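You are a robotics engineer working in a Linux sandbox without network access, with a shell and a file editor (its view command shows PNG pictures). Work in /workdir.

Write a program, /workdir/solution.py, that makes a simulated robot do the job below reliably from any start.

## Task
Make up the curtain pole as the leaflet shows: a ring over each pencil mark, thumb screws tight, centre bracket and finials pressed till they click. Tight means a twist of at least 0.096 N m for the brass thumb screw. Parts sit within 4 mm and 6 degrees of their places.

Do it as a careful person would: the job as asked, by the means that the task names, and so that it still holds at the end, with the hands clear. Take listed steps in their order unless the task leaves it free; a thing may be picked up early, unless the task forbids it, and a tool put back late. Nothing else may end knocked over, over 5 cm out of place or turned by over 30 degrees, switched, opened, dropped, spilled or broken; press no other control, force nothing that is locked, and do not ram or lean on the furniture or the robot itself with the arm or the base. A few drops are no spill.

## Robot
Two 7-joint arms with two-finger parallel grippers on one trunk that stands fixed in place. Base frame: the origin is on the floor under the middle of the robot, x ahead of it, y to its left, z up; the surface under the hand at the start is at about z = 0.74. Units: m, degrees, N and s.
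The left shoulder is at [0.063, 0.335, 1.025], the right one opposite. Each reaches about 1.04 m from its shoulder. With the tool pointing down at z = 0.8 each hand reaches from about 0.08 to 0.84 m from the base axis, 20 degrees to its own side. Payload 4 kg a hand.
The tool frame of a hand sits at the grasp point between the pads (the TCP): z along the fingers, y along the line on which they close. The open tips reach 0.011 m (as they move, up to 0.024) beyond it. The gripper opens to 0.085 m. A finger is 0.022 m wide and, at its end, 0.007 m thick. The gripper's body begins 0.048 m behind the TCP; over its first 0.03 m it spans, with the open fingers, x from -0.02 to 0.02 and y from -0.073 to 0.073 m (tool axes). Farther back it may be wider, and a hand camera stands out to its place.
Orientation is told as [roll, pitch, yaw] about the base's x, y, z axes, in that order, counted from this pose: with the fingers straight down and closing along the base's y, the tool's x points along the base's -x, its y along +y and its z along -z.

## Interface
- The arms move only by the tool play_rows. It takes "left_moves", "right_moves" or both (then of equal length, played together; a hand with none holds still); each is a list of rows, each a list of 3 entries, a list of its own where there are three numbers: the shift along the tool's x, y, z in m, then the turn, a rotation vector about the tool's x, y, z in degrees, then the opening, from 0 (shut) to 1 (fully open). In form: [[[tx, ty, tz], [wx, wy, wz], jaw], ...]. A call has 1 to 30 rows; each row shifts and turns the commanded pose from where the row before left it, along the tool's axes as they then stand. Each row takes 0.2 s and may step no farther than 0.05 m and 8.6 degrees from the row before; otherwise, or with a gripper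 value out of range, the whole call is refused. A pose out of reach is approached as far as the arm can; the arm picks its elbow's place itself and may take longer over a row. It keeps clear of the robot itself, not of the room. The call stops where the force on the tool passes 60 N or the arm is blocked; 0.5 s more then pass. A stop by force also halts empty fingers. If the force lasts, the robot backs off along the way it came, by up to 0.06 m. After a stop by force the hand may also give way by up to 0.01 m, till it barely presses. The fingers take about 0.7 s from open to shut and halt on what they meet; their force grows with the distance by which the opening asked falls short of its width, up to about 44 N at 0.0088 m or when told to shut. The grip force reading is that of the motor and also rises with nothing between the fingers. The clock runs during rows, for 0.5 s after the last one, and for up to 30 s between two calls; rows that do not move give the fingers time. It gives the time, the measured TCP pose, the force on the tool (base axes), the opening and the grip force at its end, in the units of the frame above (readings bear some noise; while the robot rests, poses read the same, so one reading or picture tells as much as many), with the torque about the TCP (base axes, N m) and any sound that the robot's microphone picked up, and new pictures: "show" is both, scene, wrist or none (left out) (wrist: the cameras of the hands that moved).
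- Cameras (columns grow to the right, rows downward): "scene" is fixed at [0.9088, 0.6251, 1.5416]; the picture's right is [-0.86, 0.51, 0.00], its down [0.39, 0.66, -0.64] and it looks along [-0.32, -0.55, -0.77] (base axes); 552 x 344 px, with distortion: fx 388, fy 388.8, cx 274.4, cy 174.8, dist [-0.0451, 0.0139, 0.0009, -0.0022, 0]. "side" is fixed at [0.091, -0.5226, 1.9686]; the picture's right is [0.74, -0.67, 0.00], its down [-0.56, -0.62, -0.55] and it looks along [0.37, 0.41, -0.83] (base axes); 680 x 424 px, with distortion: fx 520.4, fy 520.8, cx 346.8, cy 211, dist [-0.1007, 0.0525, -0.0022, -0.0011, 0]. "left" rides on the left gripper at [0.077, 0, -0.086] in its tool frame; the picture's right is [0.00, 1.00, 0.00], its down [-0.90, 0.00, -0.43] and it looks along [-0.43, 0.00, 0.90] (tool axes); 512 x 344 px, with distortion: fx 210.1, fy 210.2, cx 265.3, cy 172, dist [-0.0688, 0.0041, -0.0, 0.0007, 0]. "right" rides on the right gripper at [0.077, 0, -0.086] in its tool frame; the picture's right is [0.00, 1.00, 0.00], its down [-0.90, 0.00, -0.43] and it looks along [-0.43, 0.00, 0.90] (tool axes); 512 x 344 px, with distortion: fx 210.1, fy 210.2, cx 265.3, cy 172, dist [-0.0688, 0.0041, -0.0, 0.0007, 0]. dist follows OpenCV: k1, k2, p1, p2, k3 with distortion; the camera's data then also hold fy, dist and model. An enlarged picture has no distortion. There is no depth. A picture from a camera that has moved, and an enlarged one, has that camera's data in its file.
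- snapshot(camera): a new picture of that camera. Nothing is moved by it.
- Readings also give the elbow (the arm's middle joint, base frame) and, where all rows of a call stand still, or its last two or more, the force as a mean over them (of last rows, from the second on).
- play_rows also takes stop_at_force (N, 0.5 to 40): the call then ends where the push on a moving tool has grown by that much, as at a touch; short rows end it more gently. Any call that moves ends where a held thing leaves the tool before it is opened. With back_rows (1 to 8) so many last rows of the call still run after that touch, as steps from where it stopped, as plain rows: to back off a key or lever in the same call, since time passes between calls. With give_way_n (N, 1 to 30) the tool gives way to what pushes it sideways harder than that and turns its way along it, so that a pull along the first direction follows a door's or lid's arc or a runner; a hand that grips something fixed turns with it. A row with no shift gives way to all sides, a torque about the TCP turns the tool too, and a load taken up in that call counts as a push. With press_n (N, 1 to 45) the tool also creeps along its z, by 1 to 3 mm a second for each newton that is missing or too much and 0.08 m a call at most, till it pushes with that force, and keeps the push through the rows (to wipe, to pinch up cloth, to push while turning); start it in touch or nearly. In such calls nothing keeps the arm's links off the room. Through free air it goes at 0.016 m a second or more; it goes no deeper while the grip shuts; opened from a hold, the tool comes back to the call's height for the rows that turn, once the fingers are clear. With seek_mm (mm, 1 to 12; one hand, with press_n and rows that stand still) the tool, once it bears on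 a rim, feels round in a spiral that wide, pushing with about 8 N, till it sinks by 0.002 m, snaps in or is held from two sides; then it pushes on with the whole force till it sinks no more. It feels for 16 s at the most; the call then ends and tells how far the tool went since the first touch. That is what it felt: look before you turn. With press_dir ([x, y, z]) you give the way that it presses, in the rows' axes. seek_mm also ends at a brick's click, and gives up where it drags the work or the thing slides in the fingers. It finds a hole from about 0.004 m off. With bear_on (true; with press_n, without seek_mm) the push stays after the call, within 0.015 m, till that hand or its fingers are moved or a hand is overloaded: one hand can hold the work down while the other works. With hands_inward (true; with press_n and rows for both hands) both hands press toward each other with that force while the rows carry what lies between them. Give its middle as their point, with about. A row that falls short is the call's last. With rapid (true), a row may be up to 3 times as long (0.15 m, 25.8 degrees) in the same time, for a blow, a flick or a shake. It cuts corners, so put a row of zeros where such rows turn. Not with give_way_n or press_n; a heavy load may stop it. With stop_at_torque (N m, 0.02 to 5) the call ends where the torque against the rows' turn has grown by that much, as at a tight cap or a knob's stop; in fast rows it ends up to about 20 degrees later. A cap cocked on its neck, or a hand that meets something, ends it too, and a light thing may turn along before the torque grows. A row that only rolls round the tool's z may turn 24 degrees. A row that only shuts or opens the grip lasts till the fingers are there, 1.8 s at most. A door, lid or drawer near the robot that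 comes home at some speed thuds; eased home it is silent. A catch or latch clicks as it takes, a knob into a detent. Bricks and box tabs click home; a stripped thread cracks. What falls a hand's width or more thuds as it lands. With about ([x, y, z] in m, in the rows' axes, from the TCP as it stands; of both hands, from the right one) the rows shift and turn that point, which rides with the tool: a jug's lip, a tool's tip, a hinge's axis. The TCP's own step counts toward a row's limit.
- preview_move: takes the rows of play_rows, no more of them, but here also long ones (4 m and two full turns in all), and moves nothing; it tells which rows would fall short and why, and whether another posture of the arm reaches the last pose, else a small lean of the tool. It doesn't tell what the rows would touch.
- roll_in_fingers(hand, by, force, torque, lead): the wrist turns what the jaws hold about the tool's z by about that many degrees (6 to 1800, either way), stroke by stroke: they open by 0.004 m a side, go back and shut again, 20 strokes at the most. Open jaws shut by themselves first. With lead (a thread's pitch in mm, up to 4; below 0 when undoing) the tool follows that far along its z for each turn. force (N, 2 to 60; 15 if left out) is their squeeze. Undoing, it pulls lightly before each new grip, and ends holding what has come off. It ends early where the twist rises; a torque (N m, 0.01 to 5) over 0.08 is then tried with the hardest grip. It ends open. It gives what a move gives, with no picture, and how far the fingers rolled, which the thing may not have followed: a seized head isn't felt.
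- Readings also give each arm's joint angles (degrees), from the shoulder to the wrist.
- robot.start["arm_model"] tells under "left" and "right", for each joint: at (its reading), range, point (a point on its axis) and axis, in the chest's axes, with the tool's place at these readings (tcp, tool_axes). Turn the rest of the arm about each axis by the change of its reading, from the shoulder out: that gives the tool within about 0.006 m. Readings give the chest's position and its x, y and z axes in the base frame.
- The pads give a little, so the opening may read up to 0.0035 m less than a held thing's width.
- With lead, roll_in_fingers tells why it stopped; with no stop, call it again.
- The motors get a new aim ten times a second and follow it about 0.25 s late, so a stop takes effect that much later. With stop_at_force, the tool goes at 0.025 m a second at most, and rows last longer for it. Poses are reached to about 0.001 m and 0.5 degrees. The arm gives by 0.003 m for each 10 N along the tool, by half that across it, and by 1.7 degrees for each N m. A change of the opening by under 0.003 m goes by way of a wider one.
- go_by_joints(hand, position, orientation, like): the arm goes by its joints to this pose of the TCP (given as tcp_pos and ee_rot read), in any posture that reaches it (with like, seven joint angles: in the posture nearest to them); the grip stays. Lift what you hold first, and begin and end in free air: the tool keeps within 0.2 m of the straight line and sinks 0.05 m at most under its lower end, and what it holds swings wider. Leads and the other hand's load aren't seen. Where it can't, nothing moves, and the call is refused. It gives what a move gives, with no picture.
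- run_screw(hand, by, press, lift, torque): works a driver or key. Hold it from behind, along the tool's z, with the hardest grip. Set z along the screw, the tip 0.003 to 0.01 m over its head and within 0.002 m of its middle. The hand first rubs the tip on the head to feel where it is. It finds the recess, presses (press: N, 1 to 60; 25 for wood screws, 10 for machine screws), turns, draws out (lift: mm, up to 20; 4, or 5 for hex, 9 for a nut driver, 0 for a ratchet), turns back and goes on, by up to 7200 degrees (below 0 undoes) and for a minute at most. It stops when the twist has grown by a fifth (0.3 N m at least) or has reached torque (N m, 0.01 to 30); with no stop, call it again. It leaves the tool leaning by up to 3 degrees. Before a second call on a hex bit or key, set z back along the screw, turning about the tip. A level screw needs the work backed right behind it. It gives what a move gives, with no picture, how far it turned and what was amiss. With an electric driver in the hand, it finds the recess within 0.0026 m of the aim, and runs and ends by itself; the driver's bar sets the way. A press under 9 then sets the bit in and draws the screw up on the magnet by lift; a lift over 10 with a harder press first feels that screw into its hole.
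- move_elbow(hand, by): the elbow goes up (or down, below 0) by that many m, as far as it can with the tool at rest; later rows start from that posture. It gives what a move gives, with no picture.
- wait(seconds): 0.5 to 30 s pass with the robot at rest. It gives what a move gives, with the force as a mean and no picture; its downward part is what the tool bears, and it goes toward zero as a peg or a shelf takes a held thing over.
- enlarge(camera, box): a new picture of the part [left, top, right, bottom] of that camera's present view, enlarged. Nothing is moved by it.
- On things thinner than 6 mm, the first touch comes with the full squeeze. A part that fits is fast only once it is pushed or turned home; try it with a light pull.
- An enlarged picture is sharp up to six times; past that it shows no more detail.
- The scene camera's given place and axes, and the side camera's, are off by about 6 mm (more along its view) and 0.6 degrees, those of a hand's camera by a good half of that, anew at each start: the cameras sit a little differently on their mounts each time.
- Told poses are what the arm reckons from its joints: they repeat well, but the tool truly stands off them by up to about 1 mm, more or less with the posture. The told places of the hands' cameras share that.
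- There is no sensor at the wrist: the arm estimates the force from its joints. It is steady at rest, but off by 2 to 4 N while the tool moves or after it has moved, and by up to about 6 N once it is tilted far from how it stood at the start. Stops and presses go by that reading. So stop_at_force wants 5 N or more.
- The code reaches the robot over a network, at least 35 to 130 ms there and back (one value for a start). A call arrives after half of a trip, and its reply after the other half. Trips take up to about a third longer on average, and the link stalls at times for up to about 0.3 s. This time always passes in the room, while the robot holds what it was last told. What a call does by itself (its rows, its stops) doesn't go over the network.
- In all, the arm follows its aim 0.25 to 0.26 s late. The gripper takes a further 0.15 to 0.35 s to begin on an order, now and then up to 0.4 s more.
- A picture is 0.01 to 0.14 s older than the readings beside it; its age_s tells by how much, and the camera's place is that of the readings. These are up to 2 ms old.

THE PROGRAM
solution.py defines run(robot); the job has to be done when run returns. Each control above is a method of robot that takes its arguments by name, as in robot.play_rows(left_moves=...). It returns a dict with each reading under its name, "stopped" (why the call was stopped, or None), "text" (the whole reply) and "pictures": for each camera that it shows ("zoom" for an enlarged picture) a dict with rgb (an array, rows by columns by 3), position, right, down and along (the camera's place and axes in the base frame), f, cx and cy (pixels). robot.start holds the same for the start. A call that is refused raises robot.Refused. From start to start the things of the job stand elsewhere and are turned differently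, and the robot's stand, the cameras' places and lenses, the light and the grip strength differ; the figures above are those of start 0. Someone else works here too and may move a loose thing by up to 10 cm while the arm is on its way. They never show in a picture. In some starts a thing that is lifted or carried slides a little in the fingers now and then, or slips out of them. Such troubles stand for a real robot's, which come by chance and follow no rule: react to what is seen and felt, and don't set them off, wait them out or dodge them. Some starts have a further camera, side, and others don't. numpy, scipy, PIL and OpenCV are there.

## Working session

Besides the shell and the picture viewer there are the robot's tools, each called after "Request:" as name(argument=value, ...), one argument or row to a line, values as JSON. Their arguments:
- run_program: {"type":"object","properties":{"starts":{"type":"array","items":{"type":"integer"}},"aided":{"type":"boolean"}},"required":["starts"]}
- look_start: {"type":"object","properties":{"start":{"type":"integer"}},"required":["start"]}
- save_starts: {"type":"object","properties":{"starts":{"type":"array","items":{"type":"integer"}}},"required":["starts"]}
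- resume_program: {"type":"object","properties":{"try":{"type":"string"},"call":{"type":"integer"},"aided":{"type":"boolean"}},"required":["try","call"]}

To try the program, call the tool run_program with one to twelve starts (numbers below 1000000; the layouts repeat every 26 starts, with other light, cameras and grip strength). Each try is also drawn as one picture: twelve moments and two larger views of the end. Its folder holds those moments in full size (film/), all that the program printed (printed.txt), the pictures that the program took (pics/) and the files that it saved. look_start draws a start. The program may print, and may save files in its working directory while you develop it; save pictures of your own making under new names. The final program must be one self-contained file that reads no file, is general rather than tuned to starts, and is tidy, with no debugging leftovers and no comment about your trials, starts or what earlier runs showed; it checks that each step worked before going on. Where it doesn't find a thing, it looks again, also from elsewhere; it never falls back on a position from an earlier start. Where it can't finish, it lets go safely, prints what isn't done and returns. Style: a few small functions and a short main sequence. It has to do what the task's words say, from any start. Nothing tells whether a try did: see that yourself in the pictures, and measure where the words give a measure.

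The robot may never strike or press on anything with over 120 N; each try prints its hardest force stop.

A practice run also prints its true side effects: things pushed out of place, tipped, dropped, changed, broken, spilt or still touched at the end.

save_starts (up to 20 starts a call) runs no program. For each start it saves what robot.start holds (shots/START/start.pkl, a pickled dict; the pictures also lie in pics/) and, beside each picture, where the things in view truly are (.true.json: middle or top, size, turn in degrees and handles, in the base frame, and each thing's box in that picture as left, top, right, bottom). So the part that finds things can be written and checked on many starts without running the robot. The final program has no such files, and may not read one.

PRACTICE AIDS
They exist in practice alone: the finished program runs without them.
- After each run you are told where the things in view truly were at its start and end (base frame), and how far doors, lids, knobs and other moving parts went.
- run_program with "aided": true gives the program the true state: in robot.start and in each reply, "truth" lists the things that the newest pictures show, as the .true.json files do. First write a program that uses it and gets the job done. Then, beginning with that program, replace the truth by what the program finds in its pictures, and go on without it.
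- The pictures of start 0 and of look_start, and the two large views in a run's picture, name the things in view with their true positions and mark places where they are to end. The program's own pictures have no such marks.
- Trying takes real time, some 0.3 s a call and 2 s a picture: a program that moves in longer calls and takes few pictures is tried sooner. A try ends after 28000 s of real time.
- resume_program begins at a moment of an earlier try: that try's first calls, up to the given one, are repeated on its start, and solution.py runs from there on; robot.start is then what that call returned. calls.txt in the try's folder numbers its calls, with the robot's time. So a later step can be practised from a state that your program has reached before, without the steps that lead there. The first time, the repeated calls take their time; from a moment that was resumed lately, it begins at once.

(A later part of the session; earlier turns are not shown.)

```bash
cd /workdir/dev; cat d_see.py e_parts.py g_find.py
```

```text
# ---------------------------------------------------------------- fitting outlines to pictures

DARK, WARM = np.array([2.2, 0, -1.6]), np.array([-1.0, 0, 1.0])   # how log colour changes on leaving a part


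class Picture:
    """An undistorted picture of a hand camera, with the hand's own outline as a blind region."""

    def __init__(self, data, arm):
        self.rgb = data["rgb"].astype(np.float32)
        self.f, self.centre = data["f"], np.array([data["cx"], data["cy"]])
        self.size = np.array(self.rgb.shape[1::-1])
        axes = Rotation.from_matrix(np.column_stack([data["right"], data["down"], data["along"]])).as_matrix()
        self.tool = pose(data["position"], axes) @ inv(CAMERA_AS_TOLD)
        self.arm = arm
        self.blind = np.zeros(self.rgb.shape[:2], np.uint8)
        self.paint(hand_solids(arm.gap), self.tool, 0.001, self.blind)

    @property
    def view(self):
        """Takes base coordinates to the camera's."""
        return inv(self.tool @ self.arm.camera)

    def pixels(self, seen):
        return self.centre + self.f * seen[..., :2] / np.maximum(seen[..., 2:], 0.005)

    def paint(self, solids, T, margin=0.0, onto=None):
        mask = np.zeros_like(self.blind) if onto is None else onto
        for solid in solids:
            seen = apply(self.view @ T, solid)
            if seen[:, 2].max() > 0.01:
                hull = cv2.convexHull(np.clip(self.pixels(seen), -20000, 20000).astype(np.float32))
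                hull = np.round(hull * 8).astype(np.int32)
                cv2.fillConvexPoly(mask, hull, 1, shift=3)
                grow = int(2 * margin * self.f / max(seen[:, 2].mean(), 0.05))
                if grow:
                    cv2.polylines(mask, [hull], True, 1, grow, shift=3)
        return mask

    def hidden(self, points, screens):
        """Which points (base frame) lie behind one of these boxes."""
        frames, halves = screens
        eye = inv(self.view)[:3, 3]
        rays = (points - eye - 0.001 * unit(points - eye)) @ np.swapaxes(frames[:, :3, :3], 1, 2) + 1e-12
        start = (frames[:, :3, :3] @ eye + frames[:, :3, 3])[:, None]
        enter, leave = np.sort([(s * halves[:, None] - start) / rays for s in (-1, 1)], axis=0)
        return (np.maximum(enter.max(2), 0) < np.minimum(leave.min(2), 1)).any(0)

    def inside(self, uv, border=2):
        return ((uv > border) & (uv < self.size - 1 - border)).all(-1)

    def under(self, mask, uv):
        u, v = np.moveaxis(np.clip(np.round(uv), 0, self.size - 1).astype(int), -1, 0)
        return mask[v, u] > 0

    def colours(self, uv, image=None):
        uv = uv.astype(np.float32)
        return cv2.remap(self.rgb if image is None else image, uv[..., 0], uv[..., 1], cv2.INTER_LINEAR,
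                         borderMode=cv2.BORDER_REPLICATE)


def hull_outline(picture, solid, M, spacing):
    """Points of a solid on its outline in the picture, and the outward normals there; M takes it to the camera."""
    uv = picture.pixels(apply(M, solid))
    ring = cv2.convexHull(uv.astype(np.float32), returnPoints=False)[:, 0]
    ring = np.append(ring, ring[0])
    steps = np.diff(uv[ring], axis=0)
    run = np.r_[0, np.cumsum(np.linalg.norm(steps, axis=1))]
    at = np.arange(spacing / 2, run[-1], max(spacing, run[-1] / 1500))
    edge = np.searchsorted(run, at) - 1
    share = ((at - run[edge]) / np.diff(run)[edge])[:, None]
    return (1 - share) * solid[ring[edge]] + share * solid[ring[edge + 1]], unit(steps[edge, ::-1] * (1, -1))


def outline(picture, layers, T, spacing=4.0):
    """The visible outline of a model at T: model points, their normals in the picture, and colour cues."""
    M = picture.view @ T
    found = [(np.zeros((0, 3)), np.zeros((0, 2)), np.zeros((0, 3)))]
    for cue, solids, hiders in layers:
        mask = picture.paint(solids + hiders, T) | picture.blind
        for solid in solids:
            if apply(M, solid)[:, 2].min() < 0.02 or cue is None:
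                continue
            points, normals = hull_outline(picture, solid, M, spacing)
            uv = picture.pixels(apply(M, points))
            keep = picture.inside(uv, 4) & ~picture.under(mask, uv + 2.5 * normals)
            keep &= ~picture.under(picture.blind, uv - 2 * normals)
            found.append((points[keep], normals[keep], np.tile(cue, (keep.sum(), 1))))
    return [np.vstack(column) for column in zip(*found)]


def find_edges(picture, uv, normals, cues, reach):
    """Offset along each normal of the best edge within reach (pixels), and whether it is a clear one."""
    steps = np.arange(-np.ceil(reach) - 4, np.ceil(reach) + 4.1, 0.5)
    line = uv[:, None] + steps[None, :, None] * normals[:, None]
    sideways = normals[:, None, ::-1] * (1, -1)
    profile = sum(picture.colours(line + k * sideways) for k in (-1.2, 0, 1.2)) / 3
    level = np.einsum("nsc,nc->ns", np.log(profile + 10), cues)
    rise = ndimage.gaussian_filter1d(level, 1.0, axis=1)
    rise = rise[:, 11:-5] - rise[:, 5:-11]
    best = 8 + (np.minimum(rise, 0.5 + 0.2 * rise) * np.exp(-0.5 * (steps[8:-8] / reach) ** 2)).argmax(1)
    rows = np.arange(len(uv))[:, None]
    window = profile[rows, best[:, None] + np.arange(-6, 7)]
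    within, beyond = window[:, :3].mean(1), window[:, -3:].mean(1)
    change = beyond - within
    share = np.einsum("nsc,nc->ns", window[:, 2:-2] - within[:, None], change)
    share = np.clip(share / (np.sum(change ** 2, axis=1, keepdims=True) + 1e-6), 0, 1)
    offset = steps[best] + 2.25 - 0.5 * share.sum(1)
    return offset, rise[rows[:, 0], best - 8] > 0.12


def match(picture, layers, T, reach, screens):
    """Pairs of model points and the edge points seen for them within reach (metres), and how many were sought."""
    points, normals, cues = outline(picture, layers, T)
    shown = ~picture.hidden(apply(T, points), screens)
    points, normals, cues = points[shown], normals[shown], cues[shown]
    if not len(points):
        return points, normals, np.zeros((0, 2)), 0
    seen = apply(picture.view @ T, points)
    uv = picture.pixels(seen)
    offset, clear = find_edges(picture, uv, normals, cues, max(2.0, reach * picture.f / np.median(seen[:, 2])))
    return points[clear], normals[clear], (uv + offset[:, None] * normals)[clear], len(points)


def misfits(picture, M, points, normals, edges):
    """Distances of the edges from the outline, in metres at the thing."""
    seen = apply(M, points)
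    return np.sum((picture.pixels(seen) - edges) * normals, axis=1) * seen[:, 2] / picture.f


def solve(residuals, x, spread, noise):
    """Robust Gauss-Newton steps on x, which is held to zero as firmly as its spread says."""
    for _ in range(4):
        r = residuals(x)
        J = np.column_stack([(residuals(x + 1e-5 * e) - r) / 1e-5 for e in np.eye(len(x))])
        w = 0.1 / (noise * (1 + (r / noise) ** 2)) ** 2
        x = x - np.linalg.solve(J.T * w @ J + np.diag(spread ** -2.0), J.T * w @ r + x / spread ** 2)
    return x


def narrowing(reach):
    return [r for r in (0.02, 0.012, 0.007, 0.004, 0.002) if r <= reach] + [0.001, 0.001]


def in_si(spread):
    return np.maximum(np.r_[np.array(spread[:3]) / 1000, np.radians(spread[3:])], 1e-7)


def fit(pictures, thing, spread, reach, frame=None):
    """Move a thing's model until its outline lies on the edges. The spread (3 x mm, 3 x degrees) says how free it is
    in the given frame. Gives the pose, the share of the outline that agrees, and the outline's number of points."""
    frame = thing.pose if frame is None else frame
    local = inv(frame) @ thing.pose
    screens = boxes_of([t for t in pictures[0].arm.cell.things if t is not thing])
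    views = [p.view @ frame for p in pictures]
    grain = min(np.linalg.norm(apply(V @ local, thing.kind.middle)) / p.f for p, V in zip(pictures, views))
    x = np.zeros(6)

    def residuals(x):
        T = twist(x) @ local
        return np.concatenate([misfits(p, V @ T, *m[:3]) for p, V, m in zip(pictures, views, pairs)])

    for reach in narrowing(reach):
        pairs = [match(p, thing.kind.layers, frame @ twist(x) @ local, reach, screens) for p in pictures]
        x = solve(residuals, x, in_si(spread), max(0.4 * reach, 0.7 * grain))
    sought = sum(m[3] for m in pairs)
    return frame @ twist(x) @ local, np.sum(np.abs(residuals(x)) < max(0.0006, 1.2 * grain)) / max(sought, 1), sought


def calibrate(cell, pictures):
    """Fit the batten and the mounts of both hand cameras together."""
    batten, arms = cell.batten, list(cell.arms.values())
    start, screens = batten.pose, boxes_of([t for t in cell.things if t is not batten])
    spread = np.r_[in_si((10, 10, 0.5, 0.05, 0.05, 3)), np.tile(in_si((3, 3, 4, 0.4, 0.4, 0.4)), 2)]
    x = np.zeros(18)

    def residuals(x):
        batten.pose = start @ twist(x[:6])
        for arm, change in zip(arms, x[6:].reshape(2, 6)):
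            arm.camera = CAMERA_AS_TOLD @ twist(change)
        return np.concatenate([misfits(p, p.view @ batten.pose, *m[:3]) for p, m in zip(pictures, pairs)] + [[]])

    pairs = []
    for reach in [0.012] + narrowing(0.012):
        residuals(x)
        pairs = [match(p, BATTEN.layers, batten.pose, reach, screens) for p in pictures]
        x = solve(residuals, x, spread, max(0.4 * reach, 0.0005))
    return np.sum(np.abs(residuals(x)) < 0.001) / max(sum(m[3] for m in pairs), 1)
# ---------------------------------------------------------------- the parts
# Frames: brackets, rings and poles have y along the pole; screws and finials stand on their origin, z up;
# the batten has its origin on the table under its middle and x away from the robot. Sizes are in mm.

TABLE = 0.74
PLATE_TOP, POLE_AXIS, BLOCK_TOP = 0.024, 0.090, 0.106
MARKS = (0.064, 0.108, 0.152)
RING_RADIUS, RING_WIRE, POLE_RADIUS = 0.0187, 0.0024, 0.008


class Kind:
    """What a sort of thing looks like (layers of cue, solids, solids that only hide) and the room it takes."""

    def __init__(self, name, layers, room):
        self.name, self.layers = name, layers
        self.room = np.array(room, float) / 1000
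        self.solids = [solid for _, solids, _ in layers for solid in solids]
        self.body = self.solids + [solid for _, _, hiders in layers for solid in hiders]
        self.balls = np.vstack([self._fill(*b) for b in self.room])
        self.corners = np.vstack([box(*b) for b in room])
        self.middle = (self.corners.min(0) + self.corners.max(0)) / 2

    @staticmethod
    def _fill(centre, size):
        radius = min(size.min() / 2, 0.008)
        spans = [np.linspace(radius - s / 2, s / 2 - radius, int(np.ceil(s / radius / 2))) for s in size]
        return [np.r_[centre + p, radius] for p in itertools.product(*spans)]


def hoop(pieces=20):
    a = np.linspace(0, 2 * np.pi, pieces + 1)
    beads = [ball(1000 * RING_RADIUS * np.array([np.sin(t), 0, np.cos(t)]), 1000 * RING_WIRE, 60) for t in a]
    return [np.vstack(pair) for pair in zip(beads, beads[1:])]


ENDS = (1, -1)
PLATES = [box((0, 0, 23), (48, 52, 2))] + [box((0, 212 * e, 23), (52, 76, 2)) for e in ENDS]
SHOES = [box((0, 193 * e, 28), (45, 42, 8)) for e in ENDS]
LINES = [box((0, 1000 * y * e, 22), (68, 2, 0.2)) for y in MARKS for e in ENDS]
BATTEN = Kind("batten", [(DARK, PLATES + LINES, SHOES), (WARM, [box((0, 0, 11), (75, 500, 22), 1.5)], PLATES + SHOES)],
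              [((0, 0, 12), (75, 500, 24)), ((0, 0, 30), (10, 20, 12)),
               ((0, 193, 28), (45, 42, 8)), ((0, -193, 28), (45, 42, 8))])
CENTRE = Kind("centre bracket",
              [(DARK, [box((0, 0, 67.7), (25, 72, 28.6), 3.2), box((0, 0, 35), (14, 14, 60), 0.7),
                       box((0, 0, 9), (25.4, 36, 18), 1)], []),
               (DARK, [lathe((0, 20 * e, 82), Z, (0, 3.1)) for e in ENDS], [])],
              [((0, 0, 67.7), (25, 72, 28.6)), ((0, 0, 35), (14, 14, 40)), ((0, 0, 9), (26, 36, 18))])
END = Kind("end bracket",
           [(DARK, [lathe((0, 0, 66), Y, (-6.9, 13.1), (-6.3, 13.7), (6.3, 13.7), (6.9, 13.1)),
                    box((0, 0, 30), (13.7, 13.7, 56), 0.5),
                    np.vstack([box((0, 0, 2), (30, 24, 4)), box((0, 0, 2), (24, 30, 4))])], [])],
           [((0, 0, 66), (27, 14, 27)), ((0, 0, 30), (14, 14, 52)), ((0, 0, 2), (30, 30, 4))])
POLE = Kind("half pole",
            [(DARK, [lathe((0, 0, 0), Y, (0, 6.8), (1.2, 7.9), (200.5, 7.9), (201.5, 7))],
              [lathe((0, 0, 0), Y, (190, 4.7), (216, 4.7))])],
            [((0, 101, 0), (15, 202, 7)), ((0, 101, 0), (7, 202, 15)), ((0, 209, 0), (8, 14, 8))])
SCREW = Kind("thumb screw",
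             [(WARM, [lathe((0, 0, 0), Z, (10, 9.9), (21.5, 9.9), (22, 9.4)), lathe((0, 0, 0), Z, (0, 2.9), (11, 2.9))], [])],
             [((0, 0, 16), (19, 19, 12)), ((0, 0, 5), (6, 6, 10))])
FINIAL = Kind("finial",
              [(WARM, [ball((0, 0, 33.5), 16.1), lathe((0, 0, 0), Z, (0, 11), (1, 12), (11.5, 12), (15.5, 8))], [])],
              [((0, 0, 33.5), (30, 30, 32)), ((0, 0, 9), (23, 23, 18))])
RING = Kind("ring", [(WARM, hoop(), [])],
            [((0, 0, 19), (28, 5, 5)), ((0, 0, -22), (28, 5, 11)), ((18, 0, 0), (7, 5, 36)), ((-18, 0, 0), (7, 5, 36))])
RACK = Kind("ring rack", [(WARM, [box((0, 0, 3), (60.5, 211, 6)), box((0, 0, 19), (32, 210, 26))], [])],
            [((0, 0, 3), (60, 210, 6)), ((0, 0, 19), (32, 210, 26))])
CRADLE = Kind("pole cradle", [(WARM, [box((0, 0, 3), (88, 132, 6))] + [box((0, 58 * e, 12), (88, 16, 24)) for e in ENDS], [])],
              [((0, 0, 3), (88, 132, 6))] + [((0, 58 * e, 12), (88, 16, 24)) for e in ENDS])
BLOCK = Kind("screw block", [(WARM, [box((0, 0, 9), (40, 100, 18))], [])], [((0, 0, 9), (40, 100, 18))])
WORK = Kind("curtain pole", [(DARK, [], [])], [((0, 0, 72), (28, 72, 100)), ((0, 0, 78), (44, 420, 52))])


def resting(kind, *orientations):
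    """Poses of a kind's middle, over a point of the table, when it rests in these orientations."""
    points = np.vstack(kind.solids) - kind.middle
    return [shift(z=-apply(R, points)[:, 2].min()) @ R for R in orientations]


UPRIGHT = np.eye(4)
IN_CRADLE, IN_RACK, RACK_PITCH = 0.024, 0.041, 0.034
for _kind in (BATTEN, RACK, CRADLE, BLOCK):
    _kind.rests = resting(_kind, UPRIGHT)
CENTRE.rests = resting(CENTRE, UPRIGHT, turn(Y, 90), turn(X, 180))
END.rests = resting(END, UPRIGHT, turn(Y, 91), turn(X, 96.1))
SCREW.rests = resting(SCREW, UPRIGHT, turn(Y, 90), turn(X, 180))
FINIAL.rests = resting(FINIAL, UPRIGHT, turn(Y, 83))
POLE.rests = resting(POLE, UPRIGHT)
RING.rests = resting(RING, turn(X, 90))


def yaws(kind, rest, step):
    """The different ways in which a kind, resting so, can be turned on the table."""
    upright = abs(rest[2, 2]) > 0.99
    if upright and kind in (SCREW, FINIAL):
        return [0]
    return np.arange(0, 180 if upright and kind is not POLE else 360, step)


def slots_of(holder):
    """Where rings stand in the rack, or half poles lie in the cradle."""
    if holder.kind is RACK:
        return [holder.pose @ shift(0, RACK_PITCH * (k - 2.5), IN_RACK) for k in range(6)]
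    return [holder.pose @ shift(0.026 * side, -0.101, IN_CRADLE) for side in ENDS]


class Thing:
    """A thing on the table, in a hand, or seated on the batten; `local` is its pose in that carrier's frame."""

    def __init__(self, kind, T):
        self.kind, self.carrier, self.local, self.rivals = kind, None, T, []

    @property
    def middle(self):
        return apply(self.pose, self.kind.middle)

    @property
    def pose(self):
        return self.local if self.carrier is None else self.carrier.pose @ self.local

    @pose.setter
    def pose(self, T):
        self.local = T if self.carrier is None else inv(self.carrier.pose) @ T

    def ride(self, carrier):
        T = self.pose
        self.carrier = carrier
        self.pose = T


def boxes_of(things, more=()):
    """The room these things take: for each box, the pose that takes base coordinates to its own, and its half size."""
    boxes = [(t.pose @ pose(centre), size) for t in things for centre, size in t.kind.room] + list(more)
    return np.reshape([inv(T) for T, _ in boxes], (-1, 4, 4)), np.reshape([size for _, size in boxes], (-1, 3)) / 2


# ---------------------------------------------------------------- finding things

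ON_TABLE = (8, 8, 0.3, 0.1, 0.1, 8)
IN_HAND = (1.5, 0.5, 1.5, 0.7, 1.5, 0.7)
SLID = (6, 0.5, 6, 1.5, 12, 1.5)


def upright_at(T):
    return pose(T[:3, 3])


def accept(thing, T, agreement, count):
    """Where the pictures agree with a thing's model, its pose is brought up to date."""
    if agreement > 0.5 and count > 20:
        thing.pose = T
    return agreement > 0.5 and count > 20


def refit(pictures, thing, spread, reach, frame=None):
    return accept(thing, *fit(pictures, thing, spread, reach, frame))


def see(arm, thing, spread, reach, frame=None, points=None):
    points = apply(thing.pose, thing.kind.corners if points is None else points)
    return refit([arm.look(points, 0.003 + reach)], thing, spread, reach, frame)


def see_standing(arm, thing, reach):
    spread = (5, 5, 1, 2, 2, 5) if thing.kind is RING else ON_TABLE
    return see(arm, thing, spread, reach, upright_at(thing.pose @ pose(thing.kind.middle)))


def see_load(arm):
    """Look at the thing in the fingers, allowing that it may have slid or swung about the line on which they close."""
    thing, frame = arm.load, arm.pose @ shift(z=0.012)
    near = box((0, 30, 0), (16, 60, 16)) if thing.kind is POLE else thing.kind.corners
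    pictures = [arm.look(apply(thing.pose, near), 0.009)]
    firm, slid = fit(pictures, thing, IN_HAND, 0.004, frame), fit(pictures, thing, SLID, 0.012, frame)
    return accept(thing, *(slid if slid[1] > firm[1] + 0.08 else firm))


def see_batten(arm, y, reach=0.004):
    """Look at the batten around this place along it."""
    frame = arm.cell.batten.pose @ shift(y=y)
    return see(arm, arm.cell.batten, (750 * reach, 750 * reach, 0.3, 0.03, 0.03, 150 * reach), reach, frame,
               box((0, 1000 * np.clip(y, -0.17, 0.17), 22), (75, 160, 0)))


def batten_pictures(arm):
    """Close pictures of the batten from several sides."""
    cell, pictures = arm.cell, []
    middle = cell.batten.pose @ shift(0, 0.06 * arm.out, PLATE_TOP)
    for heading, lean, distance in ((0, 30, 0.22), (-50, 50, 0.24), (0, 65, 0.26), (45, 50, 0.24)):
        try:
            arm.travel(viewpoint(middle[:3, 3], yaw_of(middle) + heading * arm.out, lean, distance))
        except Trouble:
            continue
        pictures.append(arm.look(apply(middle, box((0, 0, 0), (60, 230, 0)))))
    return pictures
```

```bash
cd /workdir/dev; cat f_arm.py g_survey.py
```

```text
# ---------------------------------------------------------------- the room and the arms

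CAMERA_AS_TOLD = shift(0.0766, 0, -0.0859) @ turn(Y, -25.5) @ turn(Z, 90)
FULL_GAP = 0.085


class Trouble(Exception):
    """A step did not work out."""


def expect(condition, complaint):
    if not condition:
        raise Trouble(complaint)


def moved_balls(T, balls):
    """Balls carried by each of the poses T."""
    T = np.reshape(T, (-1, 4, 4))
    centres = np.einsum("nij,mj->nmi", T[:, :3, :3], balls[:, :3]) + T[:, None, :3, 3]
    return np.c_[centres.reshape(-1, 3), np.tile(balls[:, 3], len(T))]


def link_balls(side, joints):
    elbow, wrist, _ = forward(side, np.atleast_2d(joints))
    points = [SHOULDERS[side] + s * (elbow - SHOULDERS[side]) for s in np.linspace(0.4, 1, 5)]
    points = np.vstack(points + [elbow + s * (wrist - elbow) for s in np.linspace(0.2, 1, 5)])
    return np.c_[points, np.full(len(points), 0.058)]


def crowding(gaps):
    """A cost for passing this close to things; infinite where something would be touched."""
    return np.inf if gaps.min() < 0.0008 else np.sum((np.clip(0.01 - gaps, 0, None) / 0.005) ** 2)


class Cell:
    """The robot and all that is known of the table."""

    def __init__(self, robot):
        self.robot, self.reply = robot, dict(robot.start)
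        self.arms = {side: Arm(self, side) for side in OUTWARD}
        self.things, self.batten = [], None
        self.front, self.right, self.left = 0.45, -0.54, 0.44
        self.table, self.clicked = None, False

    def call(self, control, **arguments):
        reply = getattr(self.robot, control)(**arguments)
        self.reply.update(reply)
        self.clicked |= any(sound in reply.get("heard", "") for sound in ("snap", "click"))
        return reply

    def loose(self, kind):
        return [t for t in self.things if t.kind is kind and t.carrier is None]

    def seated(self, kind=None):
        return [t for t in self.things if t.carrier is self.batten and kind in (None, t.kind)]

    def on_table(self, x, y):
        return cv2.pointPolygonTest(self.table, (float(x), float(y)), False) >= 0

    def keep_out(self):
        """The table, the space past its ends, and the space behind the work, where the leaflet stands."""
        boxes = [(shift(self.front + 0.48, 0, TABLE - 0.1), (1, 3, 0.2)),
                 (shift(0.5, self.left + 0.58, 1), (3, 1, 3)), (shift(0.5, self.right - 0.58, 0.3), (3, 1, 1))]
        if self.batten is None:
            return boxes + [(shift(1, 0, TABLE), (1.1, 3, 0.24)), (shift(1.35, 0, 1), (1, 3, 1))]
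        places = apply(inv(self.batten.pose), [t.pose[:3, 3] for t in self.things if t.carrier is None])
        rear = places[np.abs(places[:, 1]) < 0.38, 0].max() + 0.07
        return boxes + [(self.batten.pose @ shift(rear) @ turn(Y, 15) @ shift(0.15, 0, 0.18), (0.3, 0.7, 0.4))]

    def obstacles(self, ignore=(), more=()):
        things = [t for t in self.things if t not in ignore and not isinstance(t.carrier, Arm)]
        return boxes_of(things, self.keep_out() + list(more))


def gaps_to(obstacles, balls):
    """The least distance from the balls to each box."""
    frames, halves = obstacles
    gaps = np.full(len(frames), 1.0)
    low, high = balls[:, :3].min(0), balls[:, :3].max(0)
    middle = np.abs(frames[:, :3, :3] @ ((low + high) / 2) + frames[:, :3, 3]) - halves
    near = (middle < np.abs(frames[:, :3, :3]) @ ((high - low) / 2) + 0.08).all(1)
    out = np.abs(balls[:, :3] @ np.swapaxes(frames[near, :3, :3], 1, 2) + frames[near, None, :3, 3]) - halves[near, None]
    distance = np.linalg.norm(np.maximum(out, 0), axis=2) + np.minimum(out.max(2), 0) - balls[:, 3]
    gaps[near] = distance.min(1)
    return gaps


def along_path(poses, step=0.015):
    path = [poses[0]]
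    for A, B in zip(poses, poses[1:]):
        distance, degrees = apart(A, B)
        count = int(max(distance / step, degrees / 10)) + 1
        path += [between(A, B, (k + 1) / count) for k in range(count)]


def over(T):
    """A pose above T and above all that stands on the table."""
    return shift(-0.02, 0, max(0.01, 0.99 - T[2, 3])) @ T


class Arm:
    def __init__(self, cell, side):
        self.cell, self.side, self.out = cell, side, OUTWARD[side]
        self.camera = CAMERA_AS_TOLD
        self.aim, self.opening, self.grip, self.lane = self.pose, FULL_GAP, None, []

    def read(self, name):
        return np.array(self.cell.reply[f"{self.side}_{name}"])

    @property
    def pose(self):
        return pose(self.read("tcp_pos"), Rotation.from_euler("xyz", self.read("ee_rot"), degrees=True).as_matrix() @ TOOL_DOWN)

    @property
    def gap(self):
        return float(self.read("finger_gap"))

    @property
    def other(self):
        return self.cell.arms["right" if self.side == "left" else "left"]

    @property
    def load(self):
        return next((t for t in self.cell.things if t.carrier is self), None)

    @property
    def rest(self):
        return shift(0.6, 0.38 * self.out, 1.04) @ leaning(0, 22)

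    def balls(self):
        balls = hand_balls(self.gap)
        return np.vstack([balls, moved_balls(self.load.local, self.load.kind.balls)]) if self.load else balls

    # planning

    def strains(self, poses):
        """Postures for the first pose, and how hard it is to go on from each through the other poses."""
        joints, strain = map(np.array, zip(*[postures(self.side, T) for T in poses]))
        wrist_roll = np.abs(np.diff(joints[..., 4], axis=0)).max(0, initial=0)
        return joints[0], strain.max(0) + np.minimum(wrist_roll / 90, 1.5) ** 2

    def cost(self, poses, openings, obstacles):
        """How hard it is for the hand to pass through these poses in straight lines, with an opening for each leg."""
        joints, strain = self.strains(poses)
        for k in np.argsort(strain):
            if np.isfinite(strain[k]) and gaps_to(obstacles, link_balls(self.side, joints[k])).min() > 0.005:
                balls = [moved_balls(along_path(poses[n:n + 2]), hand_balls(gap)) for n, gap in enumerate(openings)]
                return strain[k] + crowding(gaps_to(obstacles, np.vstack(balls)))
        return np.inf

    def body(self, joints, balls):
        return np.vstack([link_balls(self.side, joints), moved_balls(forward(self.side, joints)[2], balls)])

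    def swing_test(self, obstacles):
        """A test of the straight way between two sets of joint angles: the arm must stay 2 cm from everything,
        or at least as far as it is at the ends."""
        own, others = self.balls(), self.other.body(self.other.read("joint angles"), self.other.balls()[::3])

        def gaps(joints):
            balls = self.body(joints, own)
            big = balls[balls[:, 3] > 0.0075]
            return np.append(gaps_to(obstacles, balls), (cdist(big[:, :3], others[:, :3]) - big[:, 3:] - others[:, 3]).min())

        def clear(start, end):
            least = np.minimum(0.02, np.minimum(gaps(start), gaps(end)) - 0.002)
            way = np.linspace(start, end, int(np.abs(end - start).max() / 3) + 3)
            return all((gaps(joints) > least).all() for joints in (way[len(way) // 2], way[1::5], way))

        return clear

    def posture_near(self, T, joints):
        choices, strain = postures(self.side, T)
        return choices[np.argmin(strain + np.abs(choices - joints).max(1) / 10)] if np.isfinite(strain.min()) else joints

    def detours(self, start, end):
        """Joint angles halfway between two sets, with the hand lifted, and more and more scattered."""
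        scatter = np.random.default_rng(len(self.cell.things) + int(self.cell.reply["time_s"])).normal(size=(150, 7))
        vias = (start + end) / 2 + np.linspace(0, 1, 150)[:, None] * (scatter * (20, 15, 20, 20, 25, 25, 25) - (0, 25, 0, 0, 0, 0, 0))
        tips = forward(self.side, vias)[2][:, :3, 3]
        allowed = ((vias > JOINT_LOW + 12) & (vias < JOINT_HIGH - 12)).all(1) & (vias[:, 1] > 5)
        return vias[allowed & (tips[:, 0] > 0.4) & (tips[:, 2] > 0.95) & (tips[:, 2] < 1.25)]

    def route(self, poses):
        """Joint angles along a clear way to the first of these poses."""
        obstacles = self.cell.obstacles()
        clear, now = self.swing_test(obstacles), self.read("joint angles")
        joints, strain = self.strains(poses)
        ends = [joints[k] for k in np.argsort(strain + np.abs(joints - now).max(1) / 100)
                if np.isfinite(strain[k]) and gaps_to(obstacles, link_balls(self.side, joints[k])).min() > 0.005]
        up = self.posture_near(over(self.pose), now)
        up = up if clear(now, up) else now
        for end in ends[:4]:
            down = self.posture_near(over(poses[0]), end)
            down = down if clear(down, end) else end
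            detours = ([up, via, down] for via in self.detours(up, down))
            for stops in itertools.chain(([], [down], [up], [up, down]), detours):
                chain = [now] + stops + [end]
                if all(clear(a, b) for a, b in zip(chain, chain[1:])):
                    return chain
        return None

    def legs(self, start, end):
        """The straight way between two sets of joint angles, in legs on which the tool keeps near its line."""
        way = np.linspace(start, end, 21)
        track = forward(self.side, way)[2][:, :3, 3]
        if (np.linalg.norm(track - np.linspace(track[0], track[-1], 21), axis=1).max() < 0.12
                and track[:, 2].min() > track[[0, -1], 2].min() - 0.03 and np.abs(end - start).max() < 150):
            return [end] * int(np.abs(end - start).max() > 0)
        return self.legs(start, way[10]) + self.legs(way[10], end)

    # moving

    def swing(self, T, joints):
        """Go by the joints; False if the robot will not."""
        orientation = Rotation.from_matrix(T[:3, :3] @ TOOL_DOWN).as_euler("xyz", degrees=True)
        try:
            stopped = self.cell.call("go_by_joints", hand=self.side, position=T[:3, 3].tolist(),
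                                     orientation=orientation.tolist(), like=joints.tolist())["stopped"]
        except self.cell.robot.Refused:
            return False
        self.aim = self.pose if stopped else T
        if stopped:
            raise Trouble(stopped)
        return True

    def travel(self, *poses):
        """Go through free air to the first pose, in a posture that suits the others too."""
        self.lane = []
        for _ in range(4):
            chain = self.route(poses)
            if chain:
                legs = [joints for a, b in zip(chain, chain[1:]) for joints in self.legs(a, b)]
                if all(self.swing(forward(self.side, q)[2], q) for q in legs[:-1]) and self.swing(poses[0], chain[-1]):
                    return
            self.move(over(self.pose), between(over(self.pose), over(poses[0]), 0.5))
            self.aim = self.pose
        raise Trouble(f"the {self.side} arm has no clear way")

    def park(self):
        if apart(self.pose, self.rest)[0] > 0.02:
            self.travel(self.rest)

    def rows(self, poses, speed, spin):
        rows = []
        for A, B in zip([self.aim] + list(poses), poses):
            distance, degrees = apart(A, B)
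            count = int(max(distance / speed, degrees / spin) / 0.2) + 1
            for k in range(count):
                step = inv(between(A, B, k / count)) @ between(A, B, (k + 1) / count)
                rows.append([step[:3, 3].tolist(), rotvec(step).tolist(), self.opening / FULL_GAP])
        return rows

    def play(self, rows, **options):
        return self.cell.call("play_rows", **{f"{self.side}_moves": rows}, **options)["stopped"]

    def move(self, *poses, speed=0.12, spin=40, **options):
        """Straight lines through these poses; gives the reason if the move was stopped."""
        rows = self.rows(poses, speed, spin)
        for first in range(0, len(rows), 30):
            stopped = self.play(rows[first:first + 30], **options)
            if stopped:
                self.aim = self.pose
                return stopped
        self.aim = poses[-1]
        return None

    def go(self, *poses, **options):
        """A move through free air."""
        stopped = self.move(*poses, **options)
        distance, degrees = apart(self.pose, self.aim)
        if distance > 0.0018 or degrees > 0.9:
            self.aim = self.pose
        if stopped or distance > 0.015:
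            raise Trouble(stopped or f"the {self.side} hand fell short")

    def settle(self, T):
        """Go to T and trim the aim until the measured pose agrees."""
        if apart(self.pose, T)[0] > 0.002:
            self.go(T, speed=0.06)
        for _ in range(4):
            distance, degrees = apart(self.pose, T)
            if distance < 0.00055 and degrees < 0.5:
                break
            self.move(between(self.aim, self.aim @ inv(self.pose) @ T, 0.6))

    def open_to(self, opening):
        self.opening = float(np.clip(opening, 0, FULL_GAP))
        self.play([[[0, 0, 0], [0, 0, 0], self.opening / FULL_GAP]])

    def press(self, direction, newtons, rows=5, **options):
        """Creep along a direction (base axes) until the push is this hard."""
        still = [[[0, 0, 0], [0, 0, 0], self.opening / FULL_GAP]] * rows
        stopped = self.play(still, press_n=newtons, press_dir=(self.pose[:3, :3].T @ direction).tolist(), **options)
        self.aim = self.pose
        return stopped

    # looking

    def picture(self, frame):
        reply = self.cell.call("enlarge", camera=self.side, box=[int(v) for v in frame])
        return Picture(reply["pictures"]["zoom"], self)

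    def look(self, points, margin=0.01):
        """An enlarged picture that takes in these points (base frame)."""
        lens = self.cell.robot.start["pictures"][self.side]
        size = np.array(lens["rgb"].shape[1::-1])
        seen = apply(inv(self.pose @ self.camera), np.atleast_2d(points))
        seen[:, 2] = np.maximum(seen[:, 2], 0.03)
        ray = np.clip(np.vstack([(seen[:, :2] + m) / seen[:, 2:] for m in (-margin, margin)]), -1.5, 1.5)
        uv = (lens["cx"], lens["cy"]) + lens["f"] * ray * (1 + lens["dist"][0] * np.sum(ray ** 2, 1, keepdims=True))
        uv = np.clip(uv, 0, size)
        span = size * max(1 / 6, (np.ptp(uv, axis=0) / size).max())
        corner = np.clip((uv.min(0) + uv.max(0) - span) / 2, 0, size - span)
        return self.picture(np.r_[corner, corner + span])


def viewpoint(target, heading, lean, distance):
    """The tool pose that puts the target in the middle of the hand camera's picture."""
    camera = pose(R=(leaning(heading, lean) @ CAMERA_AS_TOLD)[:3, :3])
    return pose(target) @ camera @ shift(z=-distance) @ inv(CAMERA_AS_TOLD)




# ---------------------------------------------------------------- taking stock of the table

VIEWS = (-0.02, 0.12, 0.26, 0.4, -0.1, -0.24, -0.38, -0.52)
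CELL, CORNER, CELLS = 0.003, np.array([0.2, -1.1, 0.0015]), (28, 680, 370)      # a grid over the table; z, y, x
ANYTHING, BLACK, BRASS, BARE = range(4)
STOCK = {BATTEN: (1, ANYTHING), RACK: (1, ANYTHING), CRADLE: (1, ANYTHING), BLOCK: (1, ANYTHING), POLE: (2, BLACK),
         CENTRE: (1, BLACK), END: (2, BLACK), FINIAL: (2, BRASS), RING: (6, BRASS), SCREW: (2, BRASS)}


def ramp(values, low, high):
    return np.clip((values - low) / (high - low), 0, 1)


def places_of(cells):
    """The x and y of cells of the grid's lowest layer, given by their numbers."""
    return CORNER[:2] + CELL * np.stack(np.divmod(cells, CELLS[2])[::-1], axis=-1)


def materials(picture):
    """How far each pixel shows anything, black metal, brass or the bare table, judged against the table's colour."""
    level = np.log(cv2.GaussianBlur(picture.rgb, (0, 0), 0.7) + 4)
    table = np.median(level[level[..., 2] >= np.quantile(level[..., 2], 0.75)], axis=0)
    red, green, blue = np.moveaxis(level - table, -1, 0).astype(np.float32)
    black = ramp(-green, 0.55, 0.95) * ramp(red - blue, 0.45, 0.25)
    return np.array([np.maximum(black, ramp(red - blue, 0.1, 0.25)), black, ramp(green - (red + blue) / 2, 0.06, 0.16),
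                     ramp(green, -0.5, -0.3) * ramp(np.abs(red - blue), 0.16, 0.08)])


@functools.lru_cache(None)
def points_within(kind):
    """Some points spread through a kind's body, about its middle."""
    points = np.random.default_rng(0).uniform(kind.corners.min(0), kind.corners.max(0), (3000, 3))
    faces = [ConvexHull(solid, qhull_options="QJ").equations for solid in kind.solids]
    return points[np.any([(points @ f[:, :3].T + f[:, 3]).max(1) < -0.0007 for f in faces], axis=0)][:120] - kind.middle


class Overview:
    """Pictures of the table from above. What has been found in them is struck out, so that it is found only once."""

    def __init__(self, pictures):
        self.pictures = pictures
        self.shows = [materials(p) for p in pictures]
        self.open = [np.float32(1 - p.blind) for p in pictures]
        bare = np.max([self.level(p, shows[BARE], 0) for p, shows in zip(pictures, self.shows)], axis=0)
        bare = cv2.morphologyEx(np.uint8(bare > 0.5), cv2.MORPH_OPEN, np.ones((3, 3), np.uint8))
        rim = max(cv2.findContours(bare, cv2.RETR_EXTERNAL, cv2.CHAIN_APPROX_SIMPLE)[0], key=cv2.contourArea)
        self.top = cv2.fillConvexPoly(np.zeros_like(bare), cv2.convexHull(rim), 1) > 0
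        self.table = np.float32(CORNER[:2] + CELL * cv2.convexHull(rim)[:, 0])

    @staticmethod
    def level(picture, image, layer):
        """An image as it would lie on one layer of the grid."""
        M = picture.view @ pose(CORNER + (0, 0, TABLE + CELL * layer))
        lens = [[picture.f, 0, picture.centre[0]], [0, picture.f, picture.centre[1]], [0, 0, 1]]
        return cv2.warpPerspective(image, lens @ (M[:3, [0, 1, 3]] * (CELL, CELL, 1)), CELLS[:0:-1],
                                   flags=cv2.INTER_LINEAR | cv2.WARP_INVERSE_MAP)

    def strike(self, thing):
        for picture, weight in zip(self.pictures, self.open):
            weight[picture.paint(thing.kind.body, thing.pose, 0.0015) > 0] = 0

    def carve(self, material):
        """For each cell of the grid, the share of the pictures that show this material there."""
        images = [np.dstack([shows[material] * weight, weight]) for shows, weight in zip(self.shows, self.open)]
        sums = np.array([sum(self.level(p, image, k) for p, image in zip(self.pictures, images)) for k in range(CELLS[0])])
        return (sums[..., 0] + 0.1) / (sums[..., 1] + 0.3) * self.top

    def likeness(self, thing):
        """How much more of the material lies within the thing's outline than just around it."""
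        sums = np.full((2, 2), 1e-3) * (0, 1)
        for picture, shows, weight in zip(self.pictures, self.shows, self.open):
            mask = picture.paint(thing.kind.solids, thing.pose)
            for k, region in enumerate((mask, cv2.dilate(mask, np.ones((7, 7), np.uint8)) - mask)):
                sums[k] += np.sum((shows[STOCK[thing.kind][1]] * weight)[region > 0]), np.sum(weight[region > 0])
        return sums[0, 0] / (sums[0, 1] + 20) - sums[1, 0] / sums[1, 1]

    def guesses(self, kind, rest, filled, starts):
        """The poses in which a thing, resting so over one of these cells, lies best within the filled cells."""
        within, found = points_within(kind), []
        for yaw in yaws(kind, rest, np.clip(0.5 / np.ptp(within, axis=0).max(), 2, 15)):
            x, y, z = np.round((apply(turn(Z, yaw) @ rest, within) - CORNER * Z) / CELL).astype(int).T
            steps = (np.clip(z, 0, CELLS[0] - 1) * CELLS[1] + y) * CELLS[2] + x
            likely = starts[np.argsort(filled.take(starts[:, None] + steps[:12], mode="clip").sum(1))[-400:]]
            shares = filled.take(likely[:, None] + steps, mode="clip").mean(1)
            found += [(shares[k], likely[k], yaw) for k in np.argsort(shares)[-16:]]
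        return [standing(*places_of(cell), TABLE, yaw) @ rest @ pose(-kind.middle) for _, cell, yaw in sorted(found)[-16:]]

    def refined(self, kind, T):
        """A thing near this pose, fitted to the nearest pictures, and its likeness."""
        thing = Thing(kind, T)
        frame = upright_at(T @ pose(kind.middle))
        near = sorted(self.pictures, key=lambda p: abs(p.tool[1, 3] - frame[1, 3]))[:5 if kind is BATTEN else 3]
        fitted = Thing(kind, fit(near, thing, ON_TABLE, 0.012 if kind in (BATTEN, POLE) else 0.004, frame)[0])
        return max((self.likeness(thing), thing), (self.likeness(fitted) + 0.04, fitted), key=lambda pair: pair[0])

    def ranked(self, kind, filled, starts):
        """The best find over these cells for each way of resting, with its likeness; the best of all comes first."""
        poses = [max(self.guesses(kind, rest, filled, starts), key=lambda T: self.likeness(Thing(kind, T))) for rest in kind.rests]
        return sorted([self.refined(kind, T) for T in poses], key=lambda pair: -pair[0])

    def find(self, kind):
        """The thing of this kind that shows best, if any; its rivals are the poses that show nearly as well."""
        filled = self.carve(STOCK[kind][1])
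        starts = np.flatnonzero(ndimage.maximum_filter(filled[:12].max(0), 15 if kind is RING else 3) > 0.5)
        best, thing = self.ranked(kind, filled, starts)[0] if len(starts) else (0, None)
        log('   ', kind.name, round(float(best), 2), thing and np.round(thing.middle, 3))
        if best < 0.3:
            return None
        if len(kind.rests) > 1:
            nearby = starts[np.linalg.norm(places_of(starts) - thing.middle[:2], axis=1) < 0.02]
            thing.rivals = [t.pose for likeness, t in self.ranked(kind, filled, nearby) if likeness > best - 0.12]
        return thing

    def held_by(self, holder):
        """The rings that stand in the rack, or the half poles that lie in the cradle."""
        kind = RING if holder.kind is RACK else POLE
        found = [self.refined(kind, T) for T in slots_of(holder)]
        log('    slots', [round(float(s), 2) for s, _ in found])
        return [thing for likeness, thing in found if likeness > 0.15]


def above(cell, y):
    """Bring the nearer hand's camera over the table at this y; gives the arm."""
    arm = cell.arms["left" if y > -0.06 else "right"]
    arm.other.park()
    arm.travel(shift(0.6, np.clip(y, VIEWS[-1], max(VIEWS)), 1.03) @ leaning(0, 25))
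    return arm


def overview_pictures(cell):
    pictures = []
    for y in VIEWS:
        arm = above(cell, y)
        pictures.append(arm.picture((92, 4, 440, 238)))
        if arm.load:
            pictures[-1].paint(arm.load.kind.body, arm.load.pose, 0.01, pictures[-1].blind)
    return pictures


def spigot_shows(pictures, T):
    """How much detail the pictures show where a half pole at T would have its spigot."""
    detail = [np.abs(cv2.Laplacian(np.log(cv2.GaussianBlur(p.rgb[..., 1], (0, 0), 1.5) + 10), -1))
              [p.paint([box((0, 210, 0), (10, 10, 4))], T) > p.blind] for p in pictures]
    return np.concatenate(detail + [[0]]).mean()


def look_closer(cell, thing):
    """Settle by two enlarged pictures which way up a thing rests, or which way round a half pole lies."""
    points = apply(thing.pose, thing.kind.corners)
    step = 0.04 if thing.kind is POLE else 0.16
    pictures = [above(cell, thing.middle[1] + offset).look(points, 0.02) for offset in (step, -step)]
    frame = upright_at(thing.pose @ pose(thing.kind.middle))
    fits = [fit(pictures, thing, ON_TABLE, 0.007, frame) for thing.pose in thing.rivals or [thing.pose]]
    thing.pose, thing.rivals = max(fits, key=lambda result: result[1])[0], []
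    if thing.kind is POLE:
        log('    spigot', [spigot_shows(pictures, T) for T in (thing.pose, thing.pose @ shift(y=0.2015) @ turn(Z, 180))])
        thing.pose = max(thing.pose, thing.pose @ shift(y=0.2015) @ turn(Z, 180), key=lambda T: spigot_shows(pictures, T))


def take_stock(cell, pictures):
    """Find the batten and all loose things anew; what is seated on the batten or held in a hand is kept."""
    view = Overview(pictures)
    batten = view.find(BATTEN)
    expect(batten, "the batten is not to be seen")
    cell.table = view.table
    (cell.front, cell.right), cell.left = view.table.min(0), view.table[:, 1].max()
    cell.batten = cell.batten or batten
    cell.batten.pose = batten.pose @ turn(Z, 180 * (batten.pose[0, 0] < 0))
    cell.things = [cell.batten] + [t for t in cell.things if t.carrier]
    for thing in [cell.batten] + cell.seated():
        view.strike(thing)
    for kind, (count, _) in STOCK.items():
        while sum(t.kind is kind for t in cell.things) < count and (thing := view.find(kind)):
            for found in (view.held_by(thing) if kind in (RACK, CRADLE) else []) + [thing]:
                cell.things.append(found)
                view.strike(found)


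def survey(cell, pictures):
    take_stock(cell, pictures)
    for thing in cell.things:
        if len(thing.rivals) > 1 or thing in cell.loose(POLE):
            look_closer(cell, thing)


def get_ready(cell):
    """Find everything, and learn from the batten how the hand cameras sit on their mounts."""
    pictures = overview_pictures(cell)
    take_stock(cell, pictures)
    close = []
    for arm in cell.arms.values():
        arm.other.park()
        close += batten_pictures(arm)
    agreement = calibrate(cell, close)
    log('CAL', agreement, len(close))
    expect(agreement > 0.7, "the batten does not look as it should")
    survey(cell, pictures)
```

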